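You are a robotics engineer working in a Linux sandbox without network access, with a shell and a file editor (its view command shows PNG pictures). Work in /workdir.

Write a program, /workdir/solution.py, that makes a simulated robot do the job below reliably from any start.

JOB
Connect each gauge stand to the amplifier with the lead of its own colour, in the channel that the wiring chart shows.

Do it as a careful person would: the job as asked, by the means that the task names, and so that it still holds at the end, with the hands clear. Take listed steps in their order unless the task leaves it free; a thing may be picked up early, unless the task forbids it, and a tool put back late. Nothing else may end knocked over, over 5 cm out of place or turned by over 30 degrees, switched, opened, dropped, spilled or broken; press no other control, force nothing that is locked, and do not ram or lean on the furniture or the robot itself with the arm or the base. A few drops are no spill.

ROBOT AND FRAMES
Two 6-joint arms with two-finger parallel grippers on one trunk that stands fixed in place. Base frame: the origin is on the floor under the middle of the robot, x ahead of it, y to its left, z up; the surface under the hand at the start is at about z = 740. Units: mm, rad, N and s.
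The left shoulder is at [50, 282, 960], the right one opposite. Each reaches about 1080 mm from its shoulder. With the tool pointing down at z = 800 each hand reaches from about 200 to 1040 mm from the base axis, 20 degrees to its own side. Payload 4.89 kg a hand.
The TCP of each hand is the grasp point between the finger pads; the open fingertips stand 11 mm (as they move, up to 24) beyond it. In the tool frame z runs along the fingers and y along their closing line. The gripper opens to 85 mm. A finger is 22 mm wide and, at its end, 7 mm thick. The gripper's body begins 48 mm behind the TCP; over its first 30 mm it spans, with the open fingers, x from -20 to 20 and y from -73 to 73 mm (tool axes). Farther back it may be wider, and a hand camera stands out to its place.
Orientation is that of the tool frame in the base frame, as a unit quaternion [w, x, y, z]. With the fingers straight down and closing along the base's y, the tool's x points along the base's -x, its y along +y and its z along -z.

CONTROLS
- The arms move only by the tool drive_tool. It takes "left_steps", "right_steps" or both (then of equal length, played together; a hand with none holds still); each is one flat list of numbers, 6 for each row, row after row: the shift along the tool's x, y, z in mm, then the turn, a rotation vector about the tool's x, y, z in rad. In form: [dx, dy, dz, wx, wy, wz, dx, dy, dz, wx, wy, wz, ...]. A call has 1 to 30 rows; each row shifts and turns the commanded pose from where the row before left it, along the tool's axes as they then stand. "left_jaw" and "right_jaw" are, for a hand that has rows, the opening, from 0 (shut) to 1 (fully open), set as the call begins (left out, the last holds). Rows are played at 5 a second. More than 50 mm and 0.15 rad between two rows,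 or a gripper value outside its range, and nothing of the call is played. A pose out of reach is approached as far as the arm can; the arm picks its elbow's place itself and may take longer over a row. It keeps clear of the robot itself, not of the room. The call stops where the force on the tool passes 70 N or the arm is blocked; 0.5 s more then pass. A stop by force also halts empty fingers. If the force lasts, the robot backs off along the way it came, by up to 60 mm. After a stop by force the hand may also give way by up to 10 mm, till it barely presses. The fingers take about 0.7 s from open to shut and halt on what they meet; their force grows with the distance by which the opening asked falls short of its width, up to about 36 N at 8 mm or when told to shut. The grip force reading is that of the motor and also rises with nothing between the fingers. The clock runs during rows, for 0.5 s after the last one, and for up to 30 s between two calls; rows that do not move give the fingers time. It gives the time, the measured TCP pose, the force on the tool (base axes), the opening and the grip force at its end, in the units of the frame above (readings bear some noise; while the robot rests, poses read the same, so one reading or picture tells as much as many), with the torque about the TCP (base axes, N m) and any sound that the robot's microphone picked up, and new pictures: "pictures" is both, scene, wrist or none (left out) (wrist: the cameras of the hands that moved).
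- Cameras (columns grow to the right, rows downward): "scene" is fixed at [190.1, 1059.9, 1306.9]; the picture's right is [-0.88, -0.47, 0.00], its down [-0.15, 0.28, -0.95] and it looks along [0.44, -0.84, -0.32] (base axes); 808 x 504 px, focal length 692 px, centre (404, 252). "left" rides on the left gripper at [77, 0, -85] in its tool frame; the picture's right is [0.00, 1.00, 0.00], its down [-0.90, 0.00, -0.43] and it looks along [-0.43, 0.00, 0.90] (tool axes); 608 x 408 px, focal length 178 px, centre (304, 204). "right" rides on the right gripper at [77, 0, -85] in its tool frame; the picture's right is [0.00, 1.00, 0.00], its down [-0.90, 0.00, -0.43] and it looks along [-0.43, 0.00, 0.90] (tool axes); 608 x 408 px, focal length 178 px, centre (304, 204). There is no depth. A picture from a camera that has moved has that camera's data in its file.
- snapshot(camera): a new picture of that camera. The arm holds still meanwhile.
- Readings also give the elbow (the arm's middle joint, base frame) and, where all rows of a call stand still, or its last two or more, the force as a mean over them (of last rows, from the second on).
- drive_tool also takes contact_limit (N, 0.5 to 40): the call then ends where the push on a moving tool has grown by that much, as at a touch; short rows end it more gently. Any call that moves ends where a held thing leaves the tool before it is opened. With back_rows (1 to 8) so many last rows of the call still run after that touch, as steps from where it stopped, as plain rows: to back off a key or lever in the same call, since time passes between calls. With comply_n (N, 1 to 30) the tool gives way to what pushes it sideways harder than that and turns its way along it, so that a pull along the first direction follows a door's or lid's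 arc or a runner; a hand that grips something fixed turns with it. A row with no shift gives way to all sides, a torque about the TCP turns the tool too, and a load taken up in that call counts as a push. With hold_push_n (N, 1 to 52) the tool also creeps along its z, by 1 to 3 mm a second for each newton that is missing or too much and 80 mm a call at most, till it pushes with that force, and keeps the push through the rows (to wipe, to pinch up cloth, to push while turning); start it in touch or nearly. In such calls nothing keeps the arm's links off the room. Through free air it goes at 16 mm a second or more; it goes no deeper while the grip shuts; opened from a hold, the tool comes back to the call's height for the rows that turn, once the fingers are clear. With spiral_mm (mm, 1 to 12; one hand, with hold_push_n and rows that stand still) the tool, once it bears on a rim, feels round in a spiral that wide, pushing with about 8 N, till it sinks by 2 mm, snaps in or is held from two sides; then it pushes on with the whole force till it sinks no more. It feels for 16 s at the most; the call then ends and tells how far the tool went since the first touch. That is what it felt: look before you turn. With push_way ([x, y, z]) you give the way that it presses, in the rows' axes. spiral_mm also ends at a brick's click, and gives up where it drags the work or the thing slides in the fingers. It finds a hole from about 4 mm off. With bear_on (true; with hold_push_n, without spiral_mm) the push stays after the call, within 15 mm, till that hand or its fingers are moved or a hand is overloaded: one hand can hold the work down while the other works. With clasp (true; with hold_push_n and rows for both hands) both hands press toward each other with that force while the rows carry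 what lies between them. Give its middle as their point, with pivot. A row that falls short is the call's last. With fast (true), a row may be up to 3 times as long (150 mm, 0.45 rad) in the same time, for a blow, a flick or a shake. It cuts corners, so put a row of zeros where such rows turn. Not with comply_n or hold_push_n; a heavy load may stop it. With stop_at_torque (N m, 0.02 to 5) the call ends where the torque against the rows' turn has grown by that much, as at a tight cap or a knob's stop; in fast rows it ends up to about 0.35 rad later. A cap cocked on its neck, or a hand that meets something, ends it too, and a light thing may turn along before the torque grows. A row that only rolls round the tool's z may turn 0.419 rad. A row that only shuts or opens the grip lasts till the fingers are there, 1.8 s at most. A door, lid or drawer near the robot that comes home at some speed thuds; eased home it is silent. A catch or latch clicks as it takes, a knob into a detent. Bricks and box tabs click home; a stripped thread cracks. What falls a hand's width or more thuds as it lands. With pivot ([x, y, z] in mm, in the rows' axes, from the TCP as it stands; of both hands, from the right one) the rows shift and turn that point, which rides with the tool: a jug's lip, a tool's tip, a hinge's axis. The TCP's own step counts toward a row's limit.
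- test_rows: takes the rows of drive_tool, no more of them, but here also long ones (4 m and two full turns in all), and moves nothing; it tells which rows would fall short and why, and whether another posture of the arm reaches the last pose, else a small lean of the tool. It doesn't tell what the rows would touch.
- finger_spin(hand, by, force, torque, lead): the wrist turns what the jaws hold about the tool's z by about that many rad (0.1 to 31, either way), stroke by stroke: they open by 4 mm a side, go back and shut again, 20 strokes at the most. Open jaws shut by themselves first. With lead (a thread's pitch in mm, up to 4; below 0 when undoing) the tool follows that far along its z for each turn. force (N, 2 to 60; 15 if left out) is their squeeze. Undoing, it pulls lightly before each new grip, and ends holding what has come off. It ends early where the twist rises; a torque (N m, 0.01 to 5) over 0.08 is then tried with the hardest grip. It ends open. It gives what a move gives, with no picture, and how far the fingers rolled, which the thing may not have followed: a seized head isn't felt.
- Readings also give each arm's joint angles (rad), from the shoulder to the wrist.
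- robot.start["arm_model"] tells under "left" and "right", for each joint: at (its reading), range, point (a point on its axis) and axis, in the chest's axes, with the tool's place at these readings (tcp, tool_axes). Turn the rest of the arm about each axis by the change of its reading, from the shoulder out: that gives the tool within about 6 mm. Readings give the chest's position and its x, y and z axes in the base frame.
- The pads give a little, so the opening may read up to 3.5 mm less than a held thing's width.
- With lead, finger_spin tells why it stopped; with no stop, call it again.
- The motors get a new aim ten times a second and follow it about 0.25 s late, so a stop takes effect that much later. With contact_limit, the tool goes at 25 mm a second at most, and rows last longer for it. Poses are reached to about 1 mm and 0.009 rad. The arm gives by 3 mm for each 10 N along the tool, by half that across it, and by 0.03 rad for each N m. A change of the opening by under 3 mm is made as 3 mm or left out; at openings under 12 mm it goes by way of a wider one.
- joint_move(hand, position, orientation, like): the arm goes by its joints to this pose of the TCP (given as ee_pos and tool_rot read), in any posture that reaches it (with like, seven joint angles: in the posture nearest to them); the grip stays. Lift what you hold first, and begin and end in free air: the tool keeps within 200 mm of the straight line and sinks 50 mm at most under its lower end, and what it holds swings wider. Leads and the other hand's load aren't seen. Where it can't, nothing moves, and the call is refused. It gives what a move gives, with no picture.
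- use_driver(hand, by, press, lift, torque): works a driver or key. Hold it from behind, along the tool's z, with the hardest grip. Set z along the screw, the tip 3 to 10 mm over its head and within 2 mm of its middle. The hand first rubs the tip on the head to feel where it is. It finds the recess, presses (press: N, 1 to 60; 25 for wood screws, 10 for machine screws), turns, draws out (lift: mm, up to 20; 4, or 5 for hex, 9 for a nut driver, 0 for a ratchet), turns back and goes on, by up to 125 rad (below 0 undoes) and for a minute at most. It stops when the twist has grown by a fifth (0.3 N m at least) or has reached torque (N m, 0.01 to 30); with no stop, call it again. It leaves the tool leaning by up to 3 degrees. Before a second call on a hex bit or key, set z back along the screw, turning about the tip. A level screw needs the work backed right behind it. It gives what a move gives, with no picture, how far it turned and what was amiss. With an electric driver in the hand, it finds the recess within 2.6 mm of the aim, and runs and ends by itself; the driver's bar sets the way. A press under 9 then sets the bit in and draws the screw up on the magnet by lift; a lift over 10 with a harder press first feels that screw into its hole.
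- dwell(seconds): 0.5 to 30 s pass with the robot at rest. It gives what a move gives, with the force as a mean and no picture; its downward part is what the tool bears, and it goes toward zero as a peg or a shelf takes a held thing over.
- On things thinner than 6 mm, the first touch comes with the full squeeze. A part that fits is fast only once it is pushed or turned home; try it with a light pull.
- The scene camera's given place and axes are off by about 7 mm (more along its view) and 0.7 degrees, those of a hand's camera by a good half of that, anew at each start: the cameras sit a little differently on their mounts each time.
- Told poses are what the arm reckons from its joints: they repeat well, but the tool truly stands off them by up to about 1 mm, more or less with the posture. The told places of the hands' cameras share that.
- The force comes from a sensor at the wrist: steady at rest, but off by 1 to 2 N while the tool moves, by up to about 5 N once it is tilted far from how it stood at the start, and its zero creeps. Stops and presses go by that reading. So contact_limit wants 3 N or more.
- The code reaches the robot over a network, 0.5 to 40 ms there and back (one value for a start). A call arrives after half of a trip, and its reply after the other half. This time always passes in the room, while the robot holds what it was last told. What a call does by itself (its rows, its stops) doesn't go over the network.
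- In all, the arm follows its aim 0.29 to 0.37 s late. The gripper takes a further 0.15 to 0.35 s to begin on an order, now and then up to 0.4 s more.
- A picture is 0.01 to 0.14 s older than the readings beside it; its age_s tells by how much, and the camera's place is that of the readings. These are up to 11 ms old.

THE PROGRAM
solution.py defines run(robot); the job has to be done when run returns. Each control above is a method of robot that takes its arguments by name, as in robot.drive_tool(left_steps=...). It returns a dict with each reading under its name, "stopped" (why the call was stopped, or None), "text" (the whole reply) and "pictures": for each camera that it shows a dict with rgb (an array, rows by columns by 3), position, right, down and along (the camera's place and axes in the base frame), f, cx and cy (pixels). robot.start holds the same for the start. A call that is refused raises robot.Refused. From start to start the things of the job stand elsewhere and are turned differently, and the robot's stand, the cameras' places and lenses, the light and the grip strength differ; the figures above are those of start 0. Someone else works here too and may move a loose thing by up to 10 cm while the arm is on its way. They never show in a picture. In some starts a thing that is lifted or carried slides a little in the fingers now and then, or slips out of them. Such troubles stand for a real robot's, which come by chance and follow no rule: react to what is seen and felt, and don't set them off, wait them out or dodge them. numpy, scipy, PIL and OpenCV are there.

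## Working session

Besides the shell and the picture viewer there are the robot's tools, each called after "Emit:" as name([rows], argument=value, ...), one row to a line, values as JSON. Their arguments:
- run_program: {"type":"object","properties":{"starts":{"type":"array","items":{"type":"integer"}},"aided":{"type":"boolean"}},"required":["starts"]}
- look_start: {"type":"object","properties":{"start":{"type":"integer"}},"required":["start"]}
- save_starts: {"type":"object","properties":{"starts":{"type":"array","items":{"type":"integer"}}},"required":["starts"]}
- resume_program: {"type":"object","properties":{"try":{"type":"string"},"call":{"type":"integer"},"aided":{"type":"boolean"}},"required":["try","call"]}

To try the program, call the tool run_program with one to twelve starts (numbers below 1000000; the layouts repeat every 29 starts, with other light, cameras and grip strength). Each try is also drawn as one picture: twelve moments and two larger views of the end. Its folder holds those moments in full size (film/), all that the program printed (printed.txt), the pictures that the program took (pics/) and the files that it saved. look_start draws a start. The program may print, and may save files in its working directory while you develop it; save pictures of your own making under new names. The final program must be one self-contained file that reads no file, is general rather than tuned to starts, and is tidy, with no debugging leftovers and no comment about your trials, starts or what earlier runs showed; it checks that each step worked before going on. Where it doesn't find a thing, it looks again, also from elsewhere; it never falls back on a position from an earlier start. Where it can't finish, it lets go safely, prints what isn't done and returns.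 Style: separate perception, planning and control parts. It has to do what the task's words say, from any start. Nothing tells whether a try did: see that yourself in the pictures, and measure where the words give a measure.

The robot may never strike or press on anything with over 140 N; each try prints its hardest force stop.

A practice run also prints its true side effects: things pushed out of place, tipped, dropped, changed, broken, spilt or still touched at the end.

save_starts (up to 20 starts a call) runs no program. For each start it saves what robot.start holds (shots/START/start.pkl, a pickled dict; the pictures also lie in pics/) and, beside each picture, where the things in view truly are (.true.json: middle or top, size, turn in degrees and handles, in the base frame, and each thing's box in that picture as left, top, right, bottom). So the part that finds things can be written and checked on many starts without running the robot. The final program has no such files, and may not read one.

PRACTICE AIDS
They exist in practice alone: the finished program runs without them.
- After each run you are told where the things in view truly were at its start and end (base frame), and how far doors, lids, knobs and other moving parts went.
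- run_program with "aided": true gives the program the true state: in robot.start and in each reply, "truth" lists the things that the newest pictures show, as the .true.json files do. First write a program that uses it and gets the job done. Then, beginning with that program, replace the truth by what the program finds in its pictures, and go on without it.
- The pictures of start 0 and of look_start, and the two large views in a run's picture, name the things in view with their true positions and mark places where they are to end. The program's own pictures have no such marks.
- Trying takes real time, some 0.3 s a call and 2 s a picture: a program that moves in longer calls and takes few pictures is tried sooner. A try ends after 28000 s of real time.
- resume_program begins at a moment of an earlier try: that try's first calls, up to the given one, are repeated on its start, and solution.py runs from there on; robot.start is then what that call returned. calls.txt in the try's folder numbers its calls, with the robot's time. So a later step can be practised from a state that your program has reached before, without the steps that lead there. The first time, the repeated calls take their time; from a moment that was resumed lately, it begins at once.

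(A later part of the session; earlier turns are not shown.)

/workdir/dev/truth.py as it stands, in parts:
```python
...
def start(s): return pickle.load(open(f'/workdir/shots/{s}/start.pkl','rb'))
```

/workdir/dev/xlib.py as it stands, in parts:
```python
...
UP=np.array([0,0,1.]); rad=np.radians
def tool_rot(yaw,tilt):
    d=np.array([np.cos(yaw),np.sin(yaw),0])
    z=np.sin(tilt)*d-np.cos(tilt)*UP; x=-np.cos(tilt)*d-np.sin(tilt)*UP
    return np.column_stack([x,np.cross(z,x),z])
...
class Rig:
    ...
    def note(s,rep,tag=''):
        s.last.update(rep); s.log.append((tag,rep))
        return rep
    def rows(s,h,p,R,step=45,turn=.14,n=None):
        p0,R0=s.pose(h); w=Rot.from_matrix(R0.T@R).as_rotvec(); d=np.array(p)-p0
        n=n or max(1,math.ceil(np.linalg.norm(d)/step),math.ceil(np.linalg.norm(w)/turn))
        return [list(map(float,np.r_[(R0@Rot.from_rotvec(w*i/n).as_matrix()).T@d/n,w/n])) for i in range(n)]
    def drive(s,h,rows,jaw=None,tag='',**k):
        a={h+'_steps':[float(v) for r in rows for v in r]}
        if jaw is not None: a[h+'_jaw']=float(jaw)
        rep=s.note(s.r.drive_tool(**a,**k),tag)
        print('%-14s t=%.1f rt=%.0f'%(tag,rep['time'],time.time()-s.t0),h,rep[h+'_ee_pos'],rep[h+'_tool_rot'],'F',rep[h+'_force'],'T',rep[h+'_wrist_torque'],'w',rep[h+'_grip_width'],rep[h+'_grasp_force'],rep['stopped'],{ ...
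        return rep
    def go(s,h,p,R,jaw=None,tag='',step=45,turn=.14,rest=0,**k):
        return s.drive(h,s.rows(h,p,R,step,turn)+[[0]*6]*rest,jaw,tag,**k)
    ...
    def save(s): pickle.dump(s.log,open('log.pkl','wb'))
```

View /workdir/dev/m0.png

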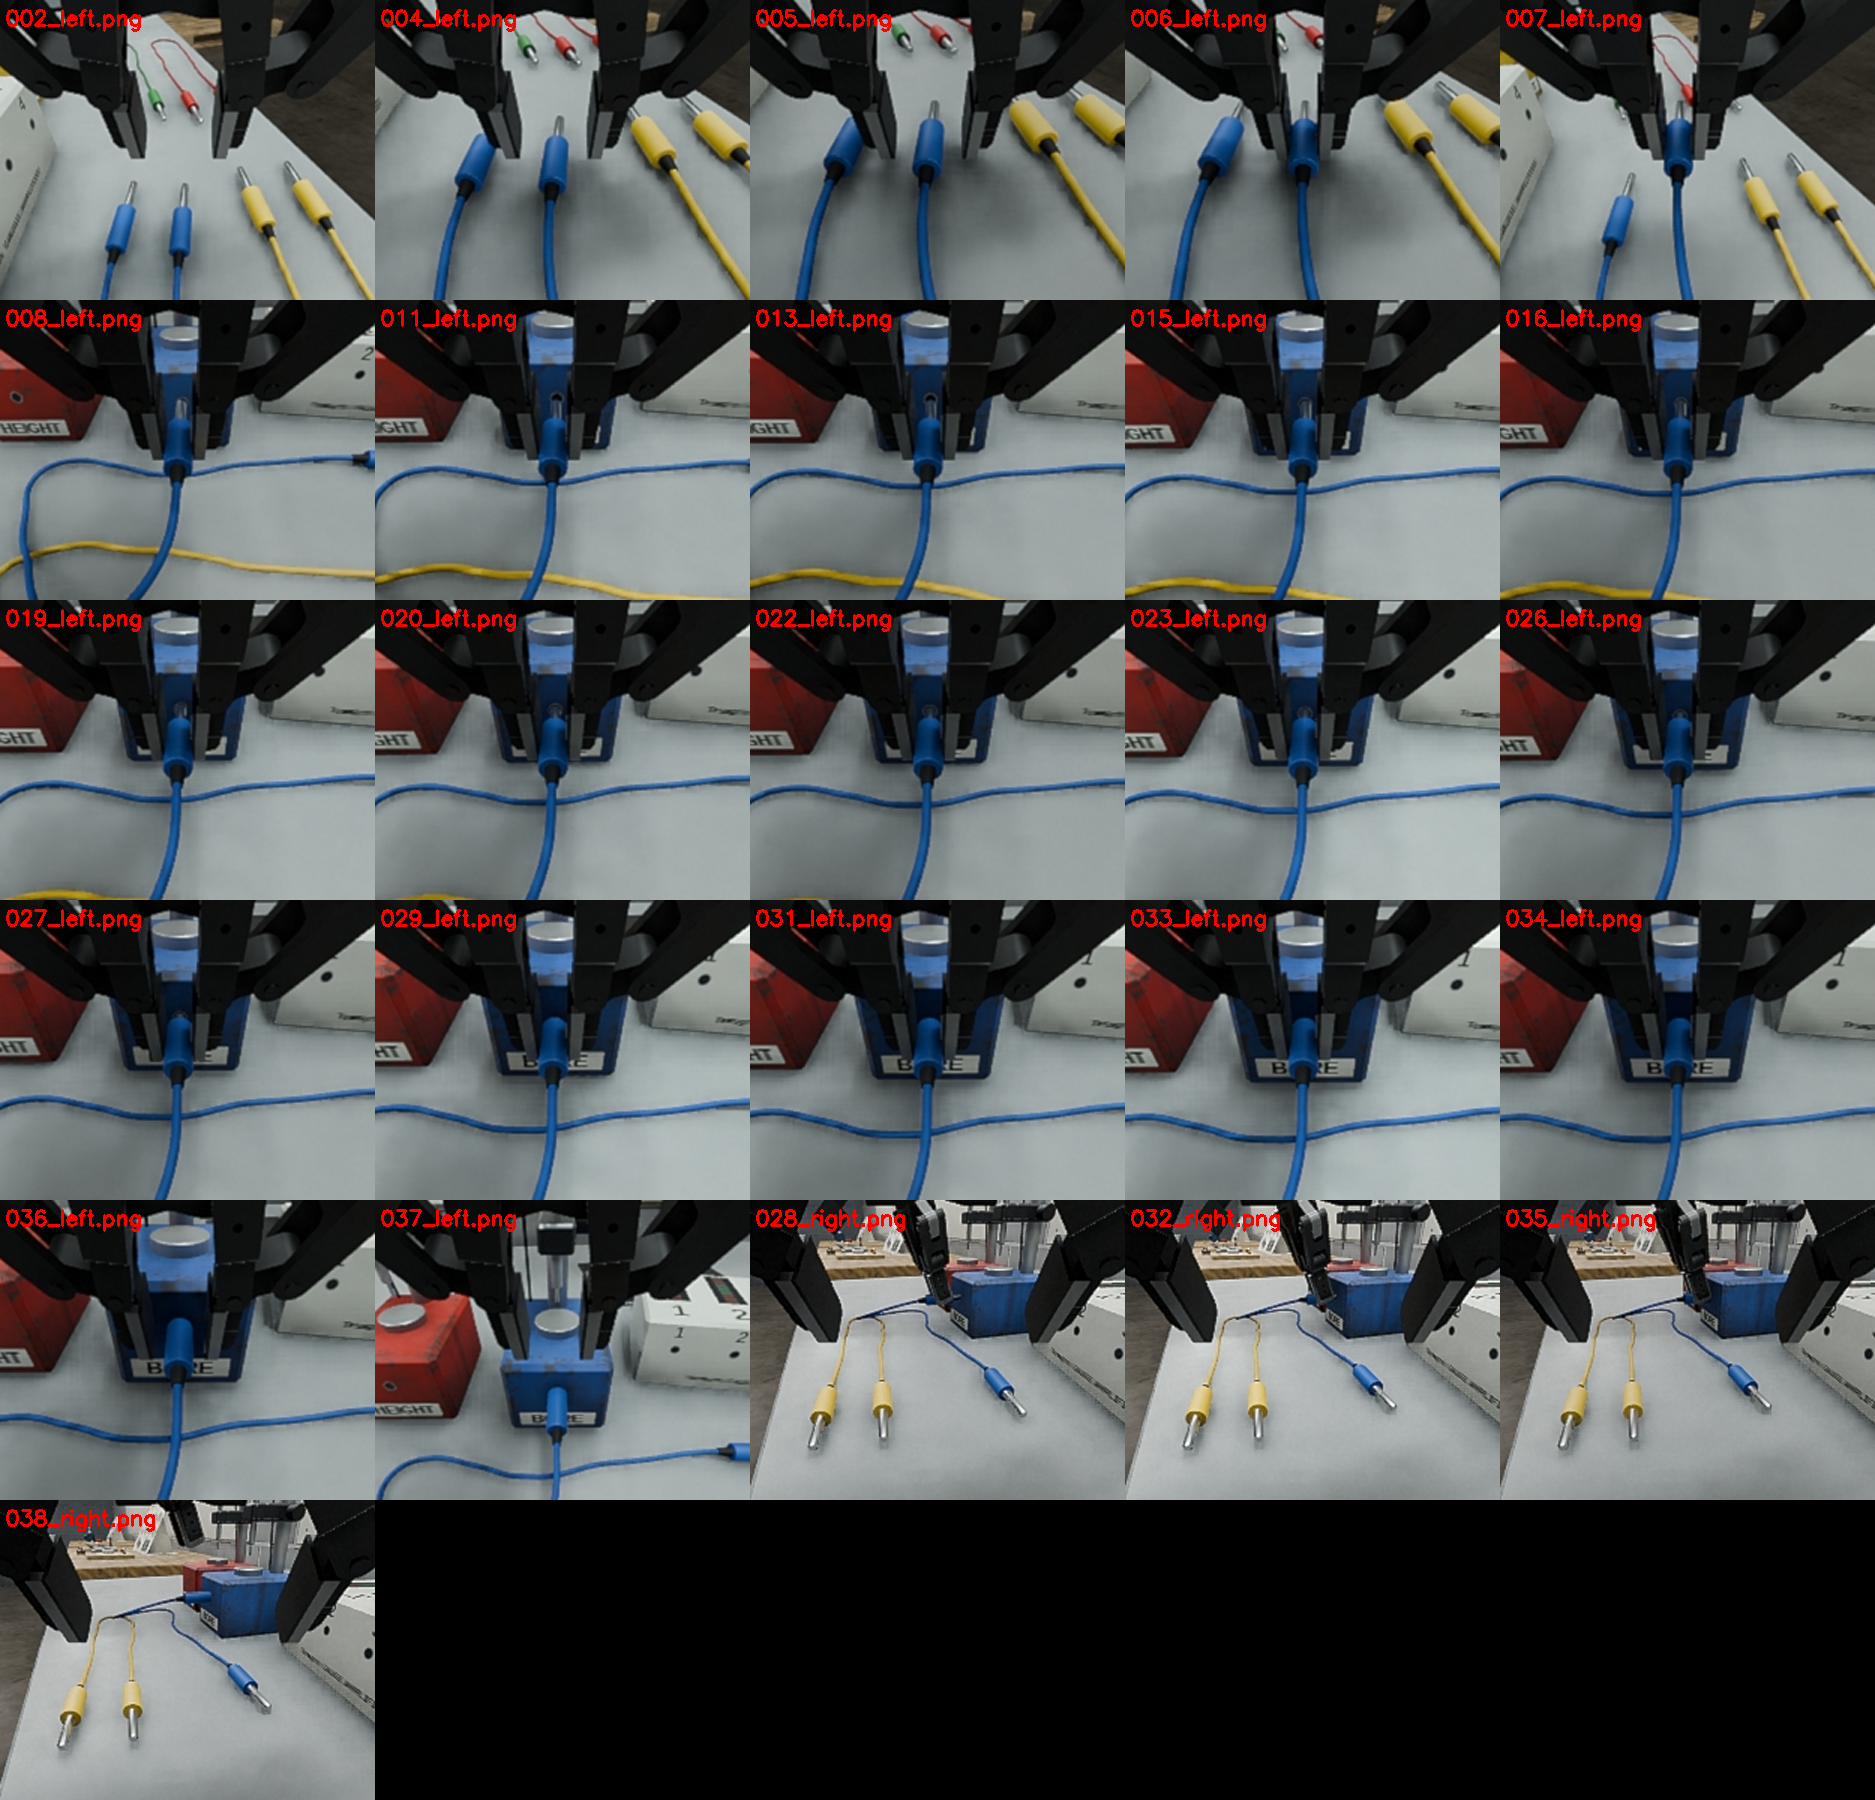

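```bash
cd /workdir/dev; cat > e3.py <<'E'
def show(rep,w='gauge'):
    for t in rep['truth']:
        if w in t['name']: print('     ',{k:v for k,v in t.items() if k not in('box','size')})
def hv(a): return np.array([np.cos(a),np.sin(a),0])
def run(robot):
    g=Rig(robot); TILT=rad(20)
    try:
        L='left'
        R=tool_rot(0,TILT)
        g.go(L,[700,200,900],R,jaw=0,tag='free',rest=2)
        for row in [[0]*6]*3+[[0,.3,0,0,0,0]]*6+[[0,-.3,0,0,0,0]]*4+[[0,20,0,0,0,0],[0,-20,0,0,0,0]]*2+[[0,0,.5,0,0,0]]*4:
            r=g.drive(L,[row],tag=str(row[:3])); print('          ',r['left_joint angles'])
        r=g.note(robot.dwell(seconds=1)); print(r['text'])
        grip=np.array([3.,0,20.3])
        for S,a in (([865.8,54.5,785.],-12),([850.3,363.1,795.],-3)):
            S=np.array(S); R=tool_rot(rad(a),TILT); d=hv(rad(a))
            g.go(L,S-50*d-R@grip+60*UP,R,tag='above')
            g.go(L,S-20*d-R@grip,R,tag='pre')
            g.go(L,S-R@grip,R,tag='touch',step=3,contact_limit=4)
            for k in range(10):
                r=g.drive(L,[list(R.T@d*1.5)+[0,0,0]]+[[0]*6]*2,tag='push')
                if r['left_force'][0]<-50: break
            r=g.go(L,S-50*d-R@grip+60*UP,R,tag='back',pictures='both'); show(r)
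    finally: g.save()
E
cat xlib.py e3.py > ../solution.py
```

```text
(no output)
```

Emit:
run_program(starts=[0], aided=true)

```text
start 0: the program ran to its end; ended at 59 s after 51 calls; force stops 0; side effects: none; picture: runs/006_start0/film.png
truly, at the start (base frame, mm): red lead middle [670.0, -226.0, 743.0]; red plug middle [657.0, -70.0, 747.0], turned 3.0 degrees; red plug middle [699.0, -72.0, 747.0], turned 3.0 degrees; blue lead middle [808.0, 224.0, 743.0]; blue plug middle [760.0, 82.0, 747.0], turned -19.0 degrees; blue plug middle [798.0, 67.0, 747.0], turned 157.0 degrees; yellow lead middle [706.0, 235.0, 743.0]; yellow plug middle [660.0, 86.0, 747.0], turned 164.0 degrees; yellow plug middle [702.0, 80.0, 747.0], turned -5.0 degrees; green lead middle [751.0, -245.0, 743.0]; green plug middle [735.0, -90.0, 747.0], turned 5.0 degrees; green plug middle [777.0, -92.0, 747.0], turned 175.0 degrees; gauge stand middle [925.0, -141.0, 834.0], turned -109.0 degrees; gauge stand middle [961.0, -271.0, 834.0], turned -101.0 degrees; gauge stand middle [889.0, 234.0, 834.0], turned -94.0 degrees; gauge stand middle [907.0, 361.0, 834.0], turned -93.0 degrees
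truly, at the end (base frame, mm): red lead middle [670.0, -226.0, 743.0]; red plug middle [657.0, -70.0, 747.0], turned 3.0 degrees; red plug middle [699.0, -72.0, 747.0], turned 3.0 degrees; blue lead middle [808.0, 224.0, 743.0]; blue plug middle [760.0, 82.0, 747.0], turned -19.0 degrees; blue plug middle [798.0, 67.0, 747.0], turned 157.0 degrees; yellow lead middle [706.0, 235.0, 743.0]; yellow plug middle [660.0, 86.0, 747.0], turned 164.0 degrees; yellow plug middle [702.0, 80.0, 747.0], turned -5.0 degrees; green lead middle [751.0, -245.0, 743.0]; green plug middle [735.0, -90.0, 747.0], turned 5.0 degrees; green plug middle [777.0, -92.0, 747.0], turned 175.0 degrees; gauge stand middle [913.0, 361.0, 834.0], turned -93.0 degrees; gauge stand middle [889.0, 234.0, 834.0], turned -94.0 degrees; gauge amplifier middle [929.0, 42.0, 776.0], turned -102.0 degrees; gauge stand middle [925.0, -141.0, 834.0], turned -109.0 degrees
t=42 left [825.2, 363.7, 815.7] [0.17, 0.027, 0.985, -0.005] F [0.8, -0.5, 1.6] T [0.04, 0.16, 0.02] w 0.0 20.6 None {}
touch          t=45.4 rt=43 left [833.5, 364.2, 815.2] [0.169, 0.026, 0.985, -0.005] F [0.2, -0.8, 1.0] T [0.07, 0.12, 0.03] w 0.0 21.5 stopped in row 5 (left hand): the force on the tool changed by as much as was asked; the commanded pose now lies on the row's line, as far along as the tool got {}
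push           t=46.6 rt=44 left [833.4, 364.1, 815.1] [0.172, 0.022, 0.985, -0.002] F [-3.5, 0.2, 1.8] T [0.05, 0.25, 0.02] w 0.0 20.8 None {}
push           t=47.9 rt=46 left [833.5, 364.1, 815.2] [0.169, 0.022, 0.985, -0.002] F [-10.9, 0.7, 2.6] T [0.04, 0.35, -0.01] w 0.0 21.0 None {}
push           t=49.2 rt=47 left [833.6, 364.1, 815.3] [0.168, 0.023, 0.986, -0.002] F [-13.7, -0.3, 3.3] T [0.05, 0.41, -0.04] w 0.0 21.2 None {}
push           t=50.5 rt=49 left [833.7, 364.1, 815.3] [0.165, 0.023, 0.986, -0.001] F [-18.5, 1.0, 3.9] T [0.03, 0.43, -0.05] w 0.0 21.5 None {}
push           t=51.8 rt=50 left [833.8, 364.1, 815.4] [0.163, 0.023, 0.986, -0.001] F [-23.0, 2.0, 4.2] T [0.05, 0.56, -0.05] w 0.0 21.0 None {}
push           t=53.1 rt=52 left [835.9, 363.4, 815.8] [0.164, 0.024, 0.986, -0.002] F [-22.4, -0.5, 6.4] T [0.12, 0.53, -0.05] w 0.0 20.7 None {}
push           t=54.4 rt=53 left [835.9, 363.4, 815.9] [0.163, 0.023, 0.986, -0.002] F [-26.4, 0.6, 6.3] T [0.11, 0.57, -0.05] w 0.0 20.7 None {}
push           t=55.7 rt=55 left [836.0, 363.4, 815.9] [0.162, 0.024, 0.987, -0.002] F [-29.4, -0.1, 7.0] T [0.1, 0.58, -0.1] w 0.0 20.8 None {}
push           t=57.0 rt=56 left [839.8, 363.2, 816.3] [0.163, 0.024, 0.986, -0.002] F [-25.7, 0.1, 6.6] T [0.05, 0.48, -0.1] w 0.0 20.4 None {}
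push           t=58.3 rt=58 left [839.9, 363.2, 816.4] [0.161, 0.024, 0.987, -0.002] F [-29.6, 0.4, 6.5] T [0.01, 0.53, -0.12] w 0.0 20.8 None {}
back           t=59.4 rt=60 left [803.0, 366.3, 872.5] [0.185, 0.023, 0.982, -0.005] F [0.4, -0.7, 0.7] T [0.06, 0.09, 0.03] w 0.0 21.1 None {}
      {'name': 'gauge stand', 'centre': [913.0, 361.0, 834.0], 'yaw': -93.0, 'tilt': 0, 'foot_top_z': [740.0, 929.0]}
      {'name': 'gauge stand', 'centre': [889.0, 234.0, 834.0], 'yaw': -94.0, 'tilt': 0, 'foot_top_z': [740.0, 929.0]}
      {'name': 'gauge amplifier', 'centre': [929.0, 42.0, 776.0], 'yaw': -102.0, 'tilt': 0, 'foot_top_z': [740.0, 812.0]}
      {'name': 'gauge stand', 'centre': [925.0, -141.0, 834.0], 'yaw': -109.0, 'tilt': 0, 'foot_top_z': [740.0, 929.0]}
```

```bash
cd /workdir; cat runs/006_start0/printed.txt | cut -c1-170
```

```text
free           t=2.1 rt=2 left [700.1, 200.1, 899.9] [0.173, 0.001, 0.985, 0.002] F [-0.4, -0.2, 1.7] T [-0.01, 0.02, 0.02] w 0.0 20.9 None {}
[0, 0, 0]      t=3.0 rt=2 left [700.1, 200.1, 900.0] [0.173, 0.001, 0.985, 0.002] F [0.0, -0.2, 1.6] T [-0.01, 0.07, 0.03] w 0.0 21.4 None {}
           [0.152, 0.454, 0.0, 1.801, 2.599, 1.625, 0.14]
[0, 0, 0]      t=3.9 rt=3 left [700.1, 200.1, 900.0] [0.173, 0.001, 0.985, 0.002] F [0.0, -0.2, 1.3] T [0.0, 0.04, 0.02] w 0.0 20.8 None {}
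           [0.152, 0.454, 0.0, 1.801, 2.599, 1.625, 0.14]
[0, 0, 0]      t=4.8 rt=4 left [700.1, 200.1, 900.0] [0.173, 0.001, 0.985, 0.002] F [-0.4, -0.2, 1.2] T [-0.01, 0.0, 0.03] w 0.0 20.6 None {}
           [0.152, 0.454, 0.0, 1.801, 2.599, 1.625, 0.14]
[0, 0.3, 0]    t=5.7 rt=4 left [700.1, 200.1, 900.0] [0.173, 0.001, 0.985, 0.002] F [0.0, -0.2, 1.4] T [-0.01, 0.05, 0.02] w 0.0 20.6 None {}
           [0.152, 0.454, 0.0, 1.801, 2.599, 1.625, 0.14]
[0, 0.3, 0]    t=6.6 rt=5 left [700.1, 200.1, 900.0] [0.173, 0.001, 0.985, 0.002] F [-0.1, -0.3, 1.4] T [0.01, 0.04, 0.03] w 0.0 21.0 None {}
           [0.152, 0.454, 0.0, 1.801, 2.599, 1.625, 0.14]
[0, 0.3, 0]    t=7.5 rt=6 left [700.1, 201.4, 899.9] [0.173, 0.001, 0.985, 0.002] F [-0.1, -0.7, 1.3] T [0.06, 0.04, 0.04] w 0.0 21.3 None {}
           [0.15, 0.454, 0.0, 1.801, 2.599, 1.625, 0.138]
[0, 0.3, 0]    t=8.4 rt=7 left [700.1, 201.4, 899.9] [0.173, 0.001, 0.985, 0.002] F [-0.1, -0.6, 1.7] T [0.04, 0.05, 0.04] w 0.0 21.0 None {}
           [0.15, 0.454, 0.0, 1.801, 2.599, 1.625, 0.138]
[0, 0.3, 0]    t=9.3 rt=8 left [700.1, 201.4, 899.9] [0.173, 0.001, 0.985, 0.002] F [0.0, -0.7, 1.4] T [0.06, 0.06, 0.04] w 0.0 20.7 None {}
           [0.15, 0.454, 0.0, 1.801, 2.599, 1.625, 0.138]
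[0, 0.3, 0]    t=10.2 rt=8 left [699.7, 202.0, 900.1] [0.173, 0.001, 0.985, 0.002] F [-0.1, -0.8, 1.4] T [0.08, 0.04, 0.04] w 0.0 20.8 None {}
           [0.148, 0.452, 0.0, 1.805, 2.601, 1.623, 0.136]
[0, -0.3, 0]   t=11.0 rt=9 left [699.7, 202.0, 900.1] [0.173, 0.001, 0.985, 0.002] F [0.5, -0.7, 1.0] T [0.07, 0.1, 0.04] w 0.0 21.4 None {}
           [0.148, 0.452, 0.0, 1.805, 2.601, 1.623, 0.136]
[0, -0.3, 0]   t=11.9 rt=10 left [700.1, 201.2, 900.1] [0.173, 0.001, 0.985, 0.002] F [-0.1, -0.6, 1.3] T [0.04, 0.04, 0.03] w 0.0 20.6 None {}
           [0.15, 0.454, 0.0, 1.801, 2.599, 1.625, 0.136]
[0, -0.3, 0]   t=12.8 rt=11 left [700.1, 201.4, 900.2] [0.173, 0.001, 0.985, 0.002] F [0.1, -0.7, 1.4] T [0.06, 0.07, 0.04] w 0.0 20.6 None {}
           [0.148, 0.454, 0.0, 1.801, 2.599, 1.623, 0.136]
[0, -0.3, 0]   t=13.7 rt=11 left [700.1, 201.4, 900.2] [0.173, 0.001, 0.985, 0.002] F [-0.3, -0.7, 1.2] T [0.06, 0.01, 0.04] w 0.0 21.1 None {}
           [0.148, 0.454, 0.0, 1.801, 2.599, 1.623, 0.136]
[0, 20, 0]     t=14.6 rt=12 left [699.9, 220.5, 900.0] [0.173, 0.001, 0.985, 0.002] F [0.9, -0.4, 0.9] T [0.01, 0.14, 0.02] w 0.0 21.0 None {}
           [0.115, 0.442, 0.0, 1.824, 2.609, 1.613, 0.105]
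[0, -20, 0]    t=15.5 rt=13 left [700.6, 200.8, 900.3] [0.173, 0.001, 0.985, 0.002] F [0.4, -0.4, 0.6] T [0.01, 0.08, 0.02] w 0.0 20.8 None {}
           [0.15, 0.454, 0.0, 1.801, 2.599, 1.625, 0.138]
[0, 20, 0]     t=16.4 rt=14 left [699.9, 220.5, 899.8] [0.173, 0.001, 0.985, 0.002] F [-0.1, -1.1, 1.7] T [0.12, 0.04, 0.06] w 0.0 21.1 None {}
           [0.117, 0.442, 0.0, 1.824, 2.609, 1.613, 0.106]
[0, -20, 0]    t=17.3 rt=14 left [699.7, 200.7, 900.3] [0.173, 0.001, 0.985, 0.002] F [1.0, -0.5, 1.0] T [0.04, 0.17, 0.03] w 0.0 21.5 None {}
           [0.15, 0.454, 0.0, 1.803, 2.599, 1.625, 0.138]
[0, 0, 0.5]    t=18.2 rt=15 left [699.8, 200.9, 900.4] [0.173, 0.001, 0.985, 0.002] F [0.5, -0.2, 1.1] T [0.0, 0.11, 0.02] w 0.0 20.9 None {}
           [0.15, 0.454, 0.0, 1.801, 2.599, 1.625, 0.138]
[0, 0, 0.5]    t=19.1 rt=16 left [700.0, 201.0, 899.4] [0.173, 0.001, 0.985, 0.002] F [0.9, -0.1, 1.0] T [-0.03, 0.16, 0.0] w 0.0 20.2 None {}
           [0.15, 0.456, 0.0, 1.803, 2.602, 1.625, 0.138]
[0, 0, 0.5]    t=20.0 rt=16 left [700.0, 201.0, 899.4] [0.173, 0.001, 0.985, 0.002] F [0.8, -0.2, 1.1] T [0.01, 0.15, 0.02] w 0.0 20.9 None {}
           [0.15, 0.456, 0.0, 1.803, 2.602, 1.625, 0.138]
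[0, 0, 0.5]    t=20.9 rt=17 left [701.1, 200.6, 898.3] [0.173, 0.001, 0.985, 0.002] F [0.5, -0.5, 1.1] T [0.03, 0.11, 0.02] w 0.0 20.3 None {}
           [0.15, 0.459, 0.0, 1.799, 2.602, 1.625, 0.138]
time: 22.4
left_ee_pos: [701.1, 200.6, 898.3]
left_tool_rot: [0.173, 0.001, 0.985, 0.002]
left_force: [0.5, 0.0, 1.1]
left_mean force: [0.52, -0.12, 1.14]
left_wrist_torque: [-0.02, 0.12, 0.0]
left_grip_width: 0.0
left_grasp_force: 21.2
left_joint angles: [0.15, 0.459, 0.0, 1.799, 2.602, 1.625, 0.138]
left_elbow: [245.0, 384.9, 1341.1]
right_ee_pos: [646.6, -264.5, 1024.8]
right_tool_rot: [0.0, 0.0, 1.0, 0.0]
right_force: [0.6, -0.2, -0.5]
right_mean force: [0.36, -0.28, -0.41]
right_wrist_torque: [0.01, 0.07, -0.01]
right_grip_width: 85.0
right_grasp_force: 0.0
right_joint angles: [0.037, 0.271, 0.0, 1.566, 1.836, 1.571, 0.037]
right_elbow: [172.9, -409.0, 1370.0]
chest position: [-0.1, 0.0, 959.8]
chest axes: [[1.0, 0.0, 0.0], [0.0, 1.0, 0.0], [0.0, 0.0, 1.0]]
above          t=24.0 rt=19 left [812.8, 66.4, 865.5] [0.175, 0.1, 0.979, -0.018] F [0.2, -0.5, 1.4] T [0.05, 0.08, 0.03] w 0.0 21.2 None {}
pre            t=25.1 rt=20 left [842.2, 59.1, 804.8] [0.171, 0.104, 0.98, -0.022] F [0.6, -1.2, 1.9] T [0.16, 0.17, 0.07] w 0.0 21.0 None {}
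touch          t=26.6 rt=22 left [849.3, 57.6, 806.3] [0.17, 0.106, 0.98, -0.018] F [0.3, 0.1, 1.5] T [-0.01, 0.15, 0.0] w 0.0 20.9 stopped in row 5 (left hand): the forc
push           t=27.9 rt=23 left [849.3, 57.5, 806.3] [0.169, 0.105, 0.98, -0.017] F [-3.5, 1.2, 1.7] T [0.06, 0.24, 0.01] w 0.0 20.5 None {}
push           t=29.2 rt=25 left [849.4, 57.5, 806.3] [0.168, 0.105, 0.98, -0.017] F [-9.2, 3.7, 3.8] T [0.04, 0.28, 0.0] w 0.0 20.7 None {}
push           t=30.5 rt=26 left [849.4, 57.5, 806.4] [0.165, 0.106, 0.98, -0.017] F [-14.7, 5.7, 4.3] T [0.04, 0.32, -0.01] w 0.0 20.6 None {}
push           t=31.8 rt=28 left [849.6, 57.5, 806.5] [0.162, 0.106, 0.981, -0.017] F [-20.8, 6.2, 5.8] T [0.13, 0.5, -0.04] w 0.0 20.9 None {}
push           t=33.1 rt=29 left [850.6, 57.0, 806.5] [0.162, 0.106, 0.981, -0.017] F [-20.7, 6.0, 6.1] T [0.14, 0.49, -0.03] w 0.0 20.9 None {}
push           t=34.4 rt=31 left [850.6, 57.0, 806.5] [0.161, 0.106, 0.981, -0.017] F [-24.9, 8.2, 7.0] T [0.06, 0.52, -0.06] w 0.0 21.0 None {}
push           t=35.7 rt=33 left [852.0, 56.6, 807.0] [0.161, 0.106, 0.981, -0.017] F [-25.8, 6.1, 7.1] T [0.07, 0.5, 0.03] w 0.0 25.6 None {}
push           t=37.0 rt=34 left [855.0, 55.6, 807.2] [0.163, 0.105, 0.981, -0.017] F [-22.0, 4.8, 6.4] T [0.26, 0.44, 0.06] w 0.0 26.1 None {}
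push           t=38.2 rt=36 left [855.0, 55.6, 807.2] [0.163, 0.105, 0.981, -0.017] F [-24.7, 5.5, 8.0] T [0.24, 0.45, 0.03] w 0.0 25.8 None {}
push           t=39.5 rt=37 left [856.9, 54.9, 807.7] [0.163, 0.105, 0.981, -0.017] F [-24.7, 5.7, 8.4] T [0.26, 0.46, 0.09] w 0.0 25.9 None {}
back           t=40.6 rt=39 left [818.8, 65.2, 862.0] [0.181, 0.103, 0.978, -0.018] F [-0.4, -0.8, 1.3] T [0.1, 0.0, 0.04] w 0.0 20.6 None {}
      {'name': 'gauge amplifier', 'centre': [929.0, 42.0, 776.0], 'yaw': -102.0, 'tilt': 0, 'foot_top_z': [740.0, 812.0]}
      {'name': 'gauge stand', 'centre': [889.0, 234.0, 834.0], 'yaw': -94.0, 'tilt': 0, 'foot_top_z': [740.0, 929.0]}
      {'name': 'gauge stand', 'centre': [925.0, -141.0, 834.0], 'yaw': -109.0, 'tilt': 0, 'foot_top_z': [740.0, 929.0]}
      {'name': 'gauge stand', 'centre': [907.0, 361.0, 834.0], 'yaw': -93.0, 'tilt': 0, 'foot_top_z': [740.0, 929.0]}
above          t=42.8 rt=41 left [795.8, 366.8, 874.2] [0.177, 0.026, 0.984, -0.007] F [0.7, -1.0, 1.4] T [0.12, 0.13, 0.06] w 0.0 20.6 None {}
pre            t=43.9 rt=42 left [825.2, 363.7, 815.7] [0.17, 0.027, 0.985, -0.005] F [0.8, -0.5, 1.6] T [0.04, 0.16, 0.02] w 0.0 20.6 None {}
touch          t=45.4 rt=43 left [833.5, 364.2, 815.2] [0.169, 0.026, 0.985, -0.005] F [0.2, -0.8, 1.0] T [0.07, 0.12, 0.03] w 0.0 21.5 stopped in row 5 (left hand): the 
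push           t=46.6 rt=44 left [833.4, 364.1, 815.1] [0.172, 0.022, 0.985, -0.002] F [-3.5, 0.2, 1.8] T [0.05, 0.25, 0.02] w 0.0 20.8 None {}
push           t=47.9 rt=46 left [833.5, 364.1, 815.2] [0.169, 0.022, 0.985, -0.002] F [-10.9, 0.7, 2.6] T [0.04, 0.35, -0.01] w 0.0 21.0 None {}
push           t=49.2 rt=47 left [833.6, 364.1, 815.3] [0.168, 0.023, 0.986, -0.002] F [-13.7, -0.3, 3.3] T [0.05, 0.41, -0.04] w 0.0 21.2 None {}
push           t=50.5 rt=49 left [833.7, 364.1, 815.3] [0.165, 0.023, 0.986, -0.001] F [-18.5, 1.0, 3.9] T [0.03, 0.43, -0.05] w 0.0 21.5 None {}
push           t=51.8 rt=50 left [833.8, 364.1, 815.4] [0.163, 0.023, 0.986, -0.001] F [-23.0, 2.0, 4.2] T [0.05, 0.56, -0.05] w 0.0 21.0 None {}
push           t=53.1 rt=52 left [835.9, 363.4, 815.8] [0.164, 0.024, 0.986, -0.002] F [-22.4, -0.5, 6.4] T [0.12, 0.53, -0.05] w 0.0 20.7 None {}
push           t=54.4 rt=53 left [835.9, 363.4, 815.9] [0.163, 0.023, 0.986, -0.002] F [-26.4, 0.6, 6.3] T [0.11, 0.57, -0.05] w 0.0 20.7 None {}
push           t=55.7 rt=55 left [836.0, 363.4, 815.9] [0.162, 0.024, 0.987, -0.002] F [-29.4, -0.1, 7.0] T [0.1, 0.58, -0.1] w 0.0 20.8 None {}
push           t=57.0 rt=56 left [839.8, 363.2, 816.3] [0.163, 0.024, 0.986, -0.002] F [-25.7, 0.1, 6.6] T [0.05, 0.48, -0.1] w 0.0 20.4 None {}
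push           t=58.3 rt=58 left [839.9, 363.2, 816.4] [0.161, 0.024, 0.987, -0.002] F [-29.6, 0.4, 6.5] T [0.01, 0.53, -0.12] w 0.0 20.8 None {}
back           t=59.4 rt=60 left [803.0, 366.3, 872.5] [0.185, 0.023, 0.982, -0.005] F [0.4, -0.7, 0.7] T [0.06, 0.09, 0.03] w 0.0 21.1 None {}
      {'name': 'gauge stand', 'centre': [913.0, 361.0, 834.0], 'yaw': -93.0, 'tilt': 0, 'foot_top_z': [740.0, 929.0]}
      {'name': 'gauge stand', 'centre': [889.0, 234.0, 834.0], 'yaw': -94.0, 'tilt': 0, 'foot_top_z': [740.0, 929.0]}
      {'name': 'gauge amplifier', 'centre': [929.0, 42.0, 776.0], 'yaw': -102.0, 'tilt': 0, 'foot_top_z': [740.0, 812.0]}
      {'name': 'gauge stand', 'centre': [925.0, -141.0, 834.0], 'yaw': -109.0, 'tilt': 0, 'foot_top_z': [740.0, 929.0]}
```

```bash
cd /workdir/dev; cat > e4.py <<'E'
def hv(a): return np.array([np.cos(a),np.sin(a),0])
CAM=np.array([77,0,-85.])
def view(P,yaw,dist,el,tilt):
    R=tool_rot(rad(yaw),rad(tilt)); C=P-dist*(np.cos(rad(el))*hv(rad(yaw))-np.sin(rad(el))*UP)
    return C-R@CAM,R
def run(robot):
    g=Rig(robot); T=[]
    def both(f,tag):
        P={h:f(h,s) for h,s in (('left',1),('right',-1))}
        n=max(len(g.rows(h,*P[h])) for h in P)
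        a={h+'_steps':[v for r in g.rows(h,*P[h],n=n)+[[0.]*6]*2 for v in r] for h in P}
        r=g.note(robot.drive_tool(**a,pictures='wrist'),tag); T.extend(r['truth'])
        print(tag,r['time'],r['stopped'],r['left_ee_pos'],r['right_ee_pos'],[P[h][0].round() for h in P])
    try:
        g.log.append(('start',robot.start)); T.extend(robot.start['truth'])
        both(lambda h,s:([640,200*s,990],tool_rot(0,rad(40))),'far')
        st={tuple(t['centre']) for t in T if 'stand' in t['name']}
        am=[t['centre'] for t in T if 'ampl' in t['name']]
        x=min([c[0] for c in st]+[c[0] for c in am])-55; y=am[0][1] if am else np.mean([c[1] for c in st])
        for k,(dy,yaw,dist,el,tilt) in enumerate([(260,0,230,25,48),(290,35,300,45,25),(130,-10,300,60,5),(80,-50,270,30,42)]):
            both(lambda h,s:view(np.array([x,y+dy*s,785.]),yaw*s,dist,el,tilt),'v%d'%k)
        both(lambda h,s:([x-100,y+170*s,1050],tool_rot(rad(-20*s),rad(75))),'chart')
        both(lambda h,s:([x-60,y+170*s,985],tool_rot(0,rad(-10))),'top')
    finally: g.save()
E
cat xlib.py e4.py > ../solution.py
```

```text
(no output)
```

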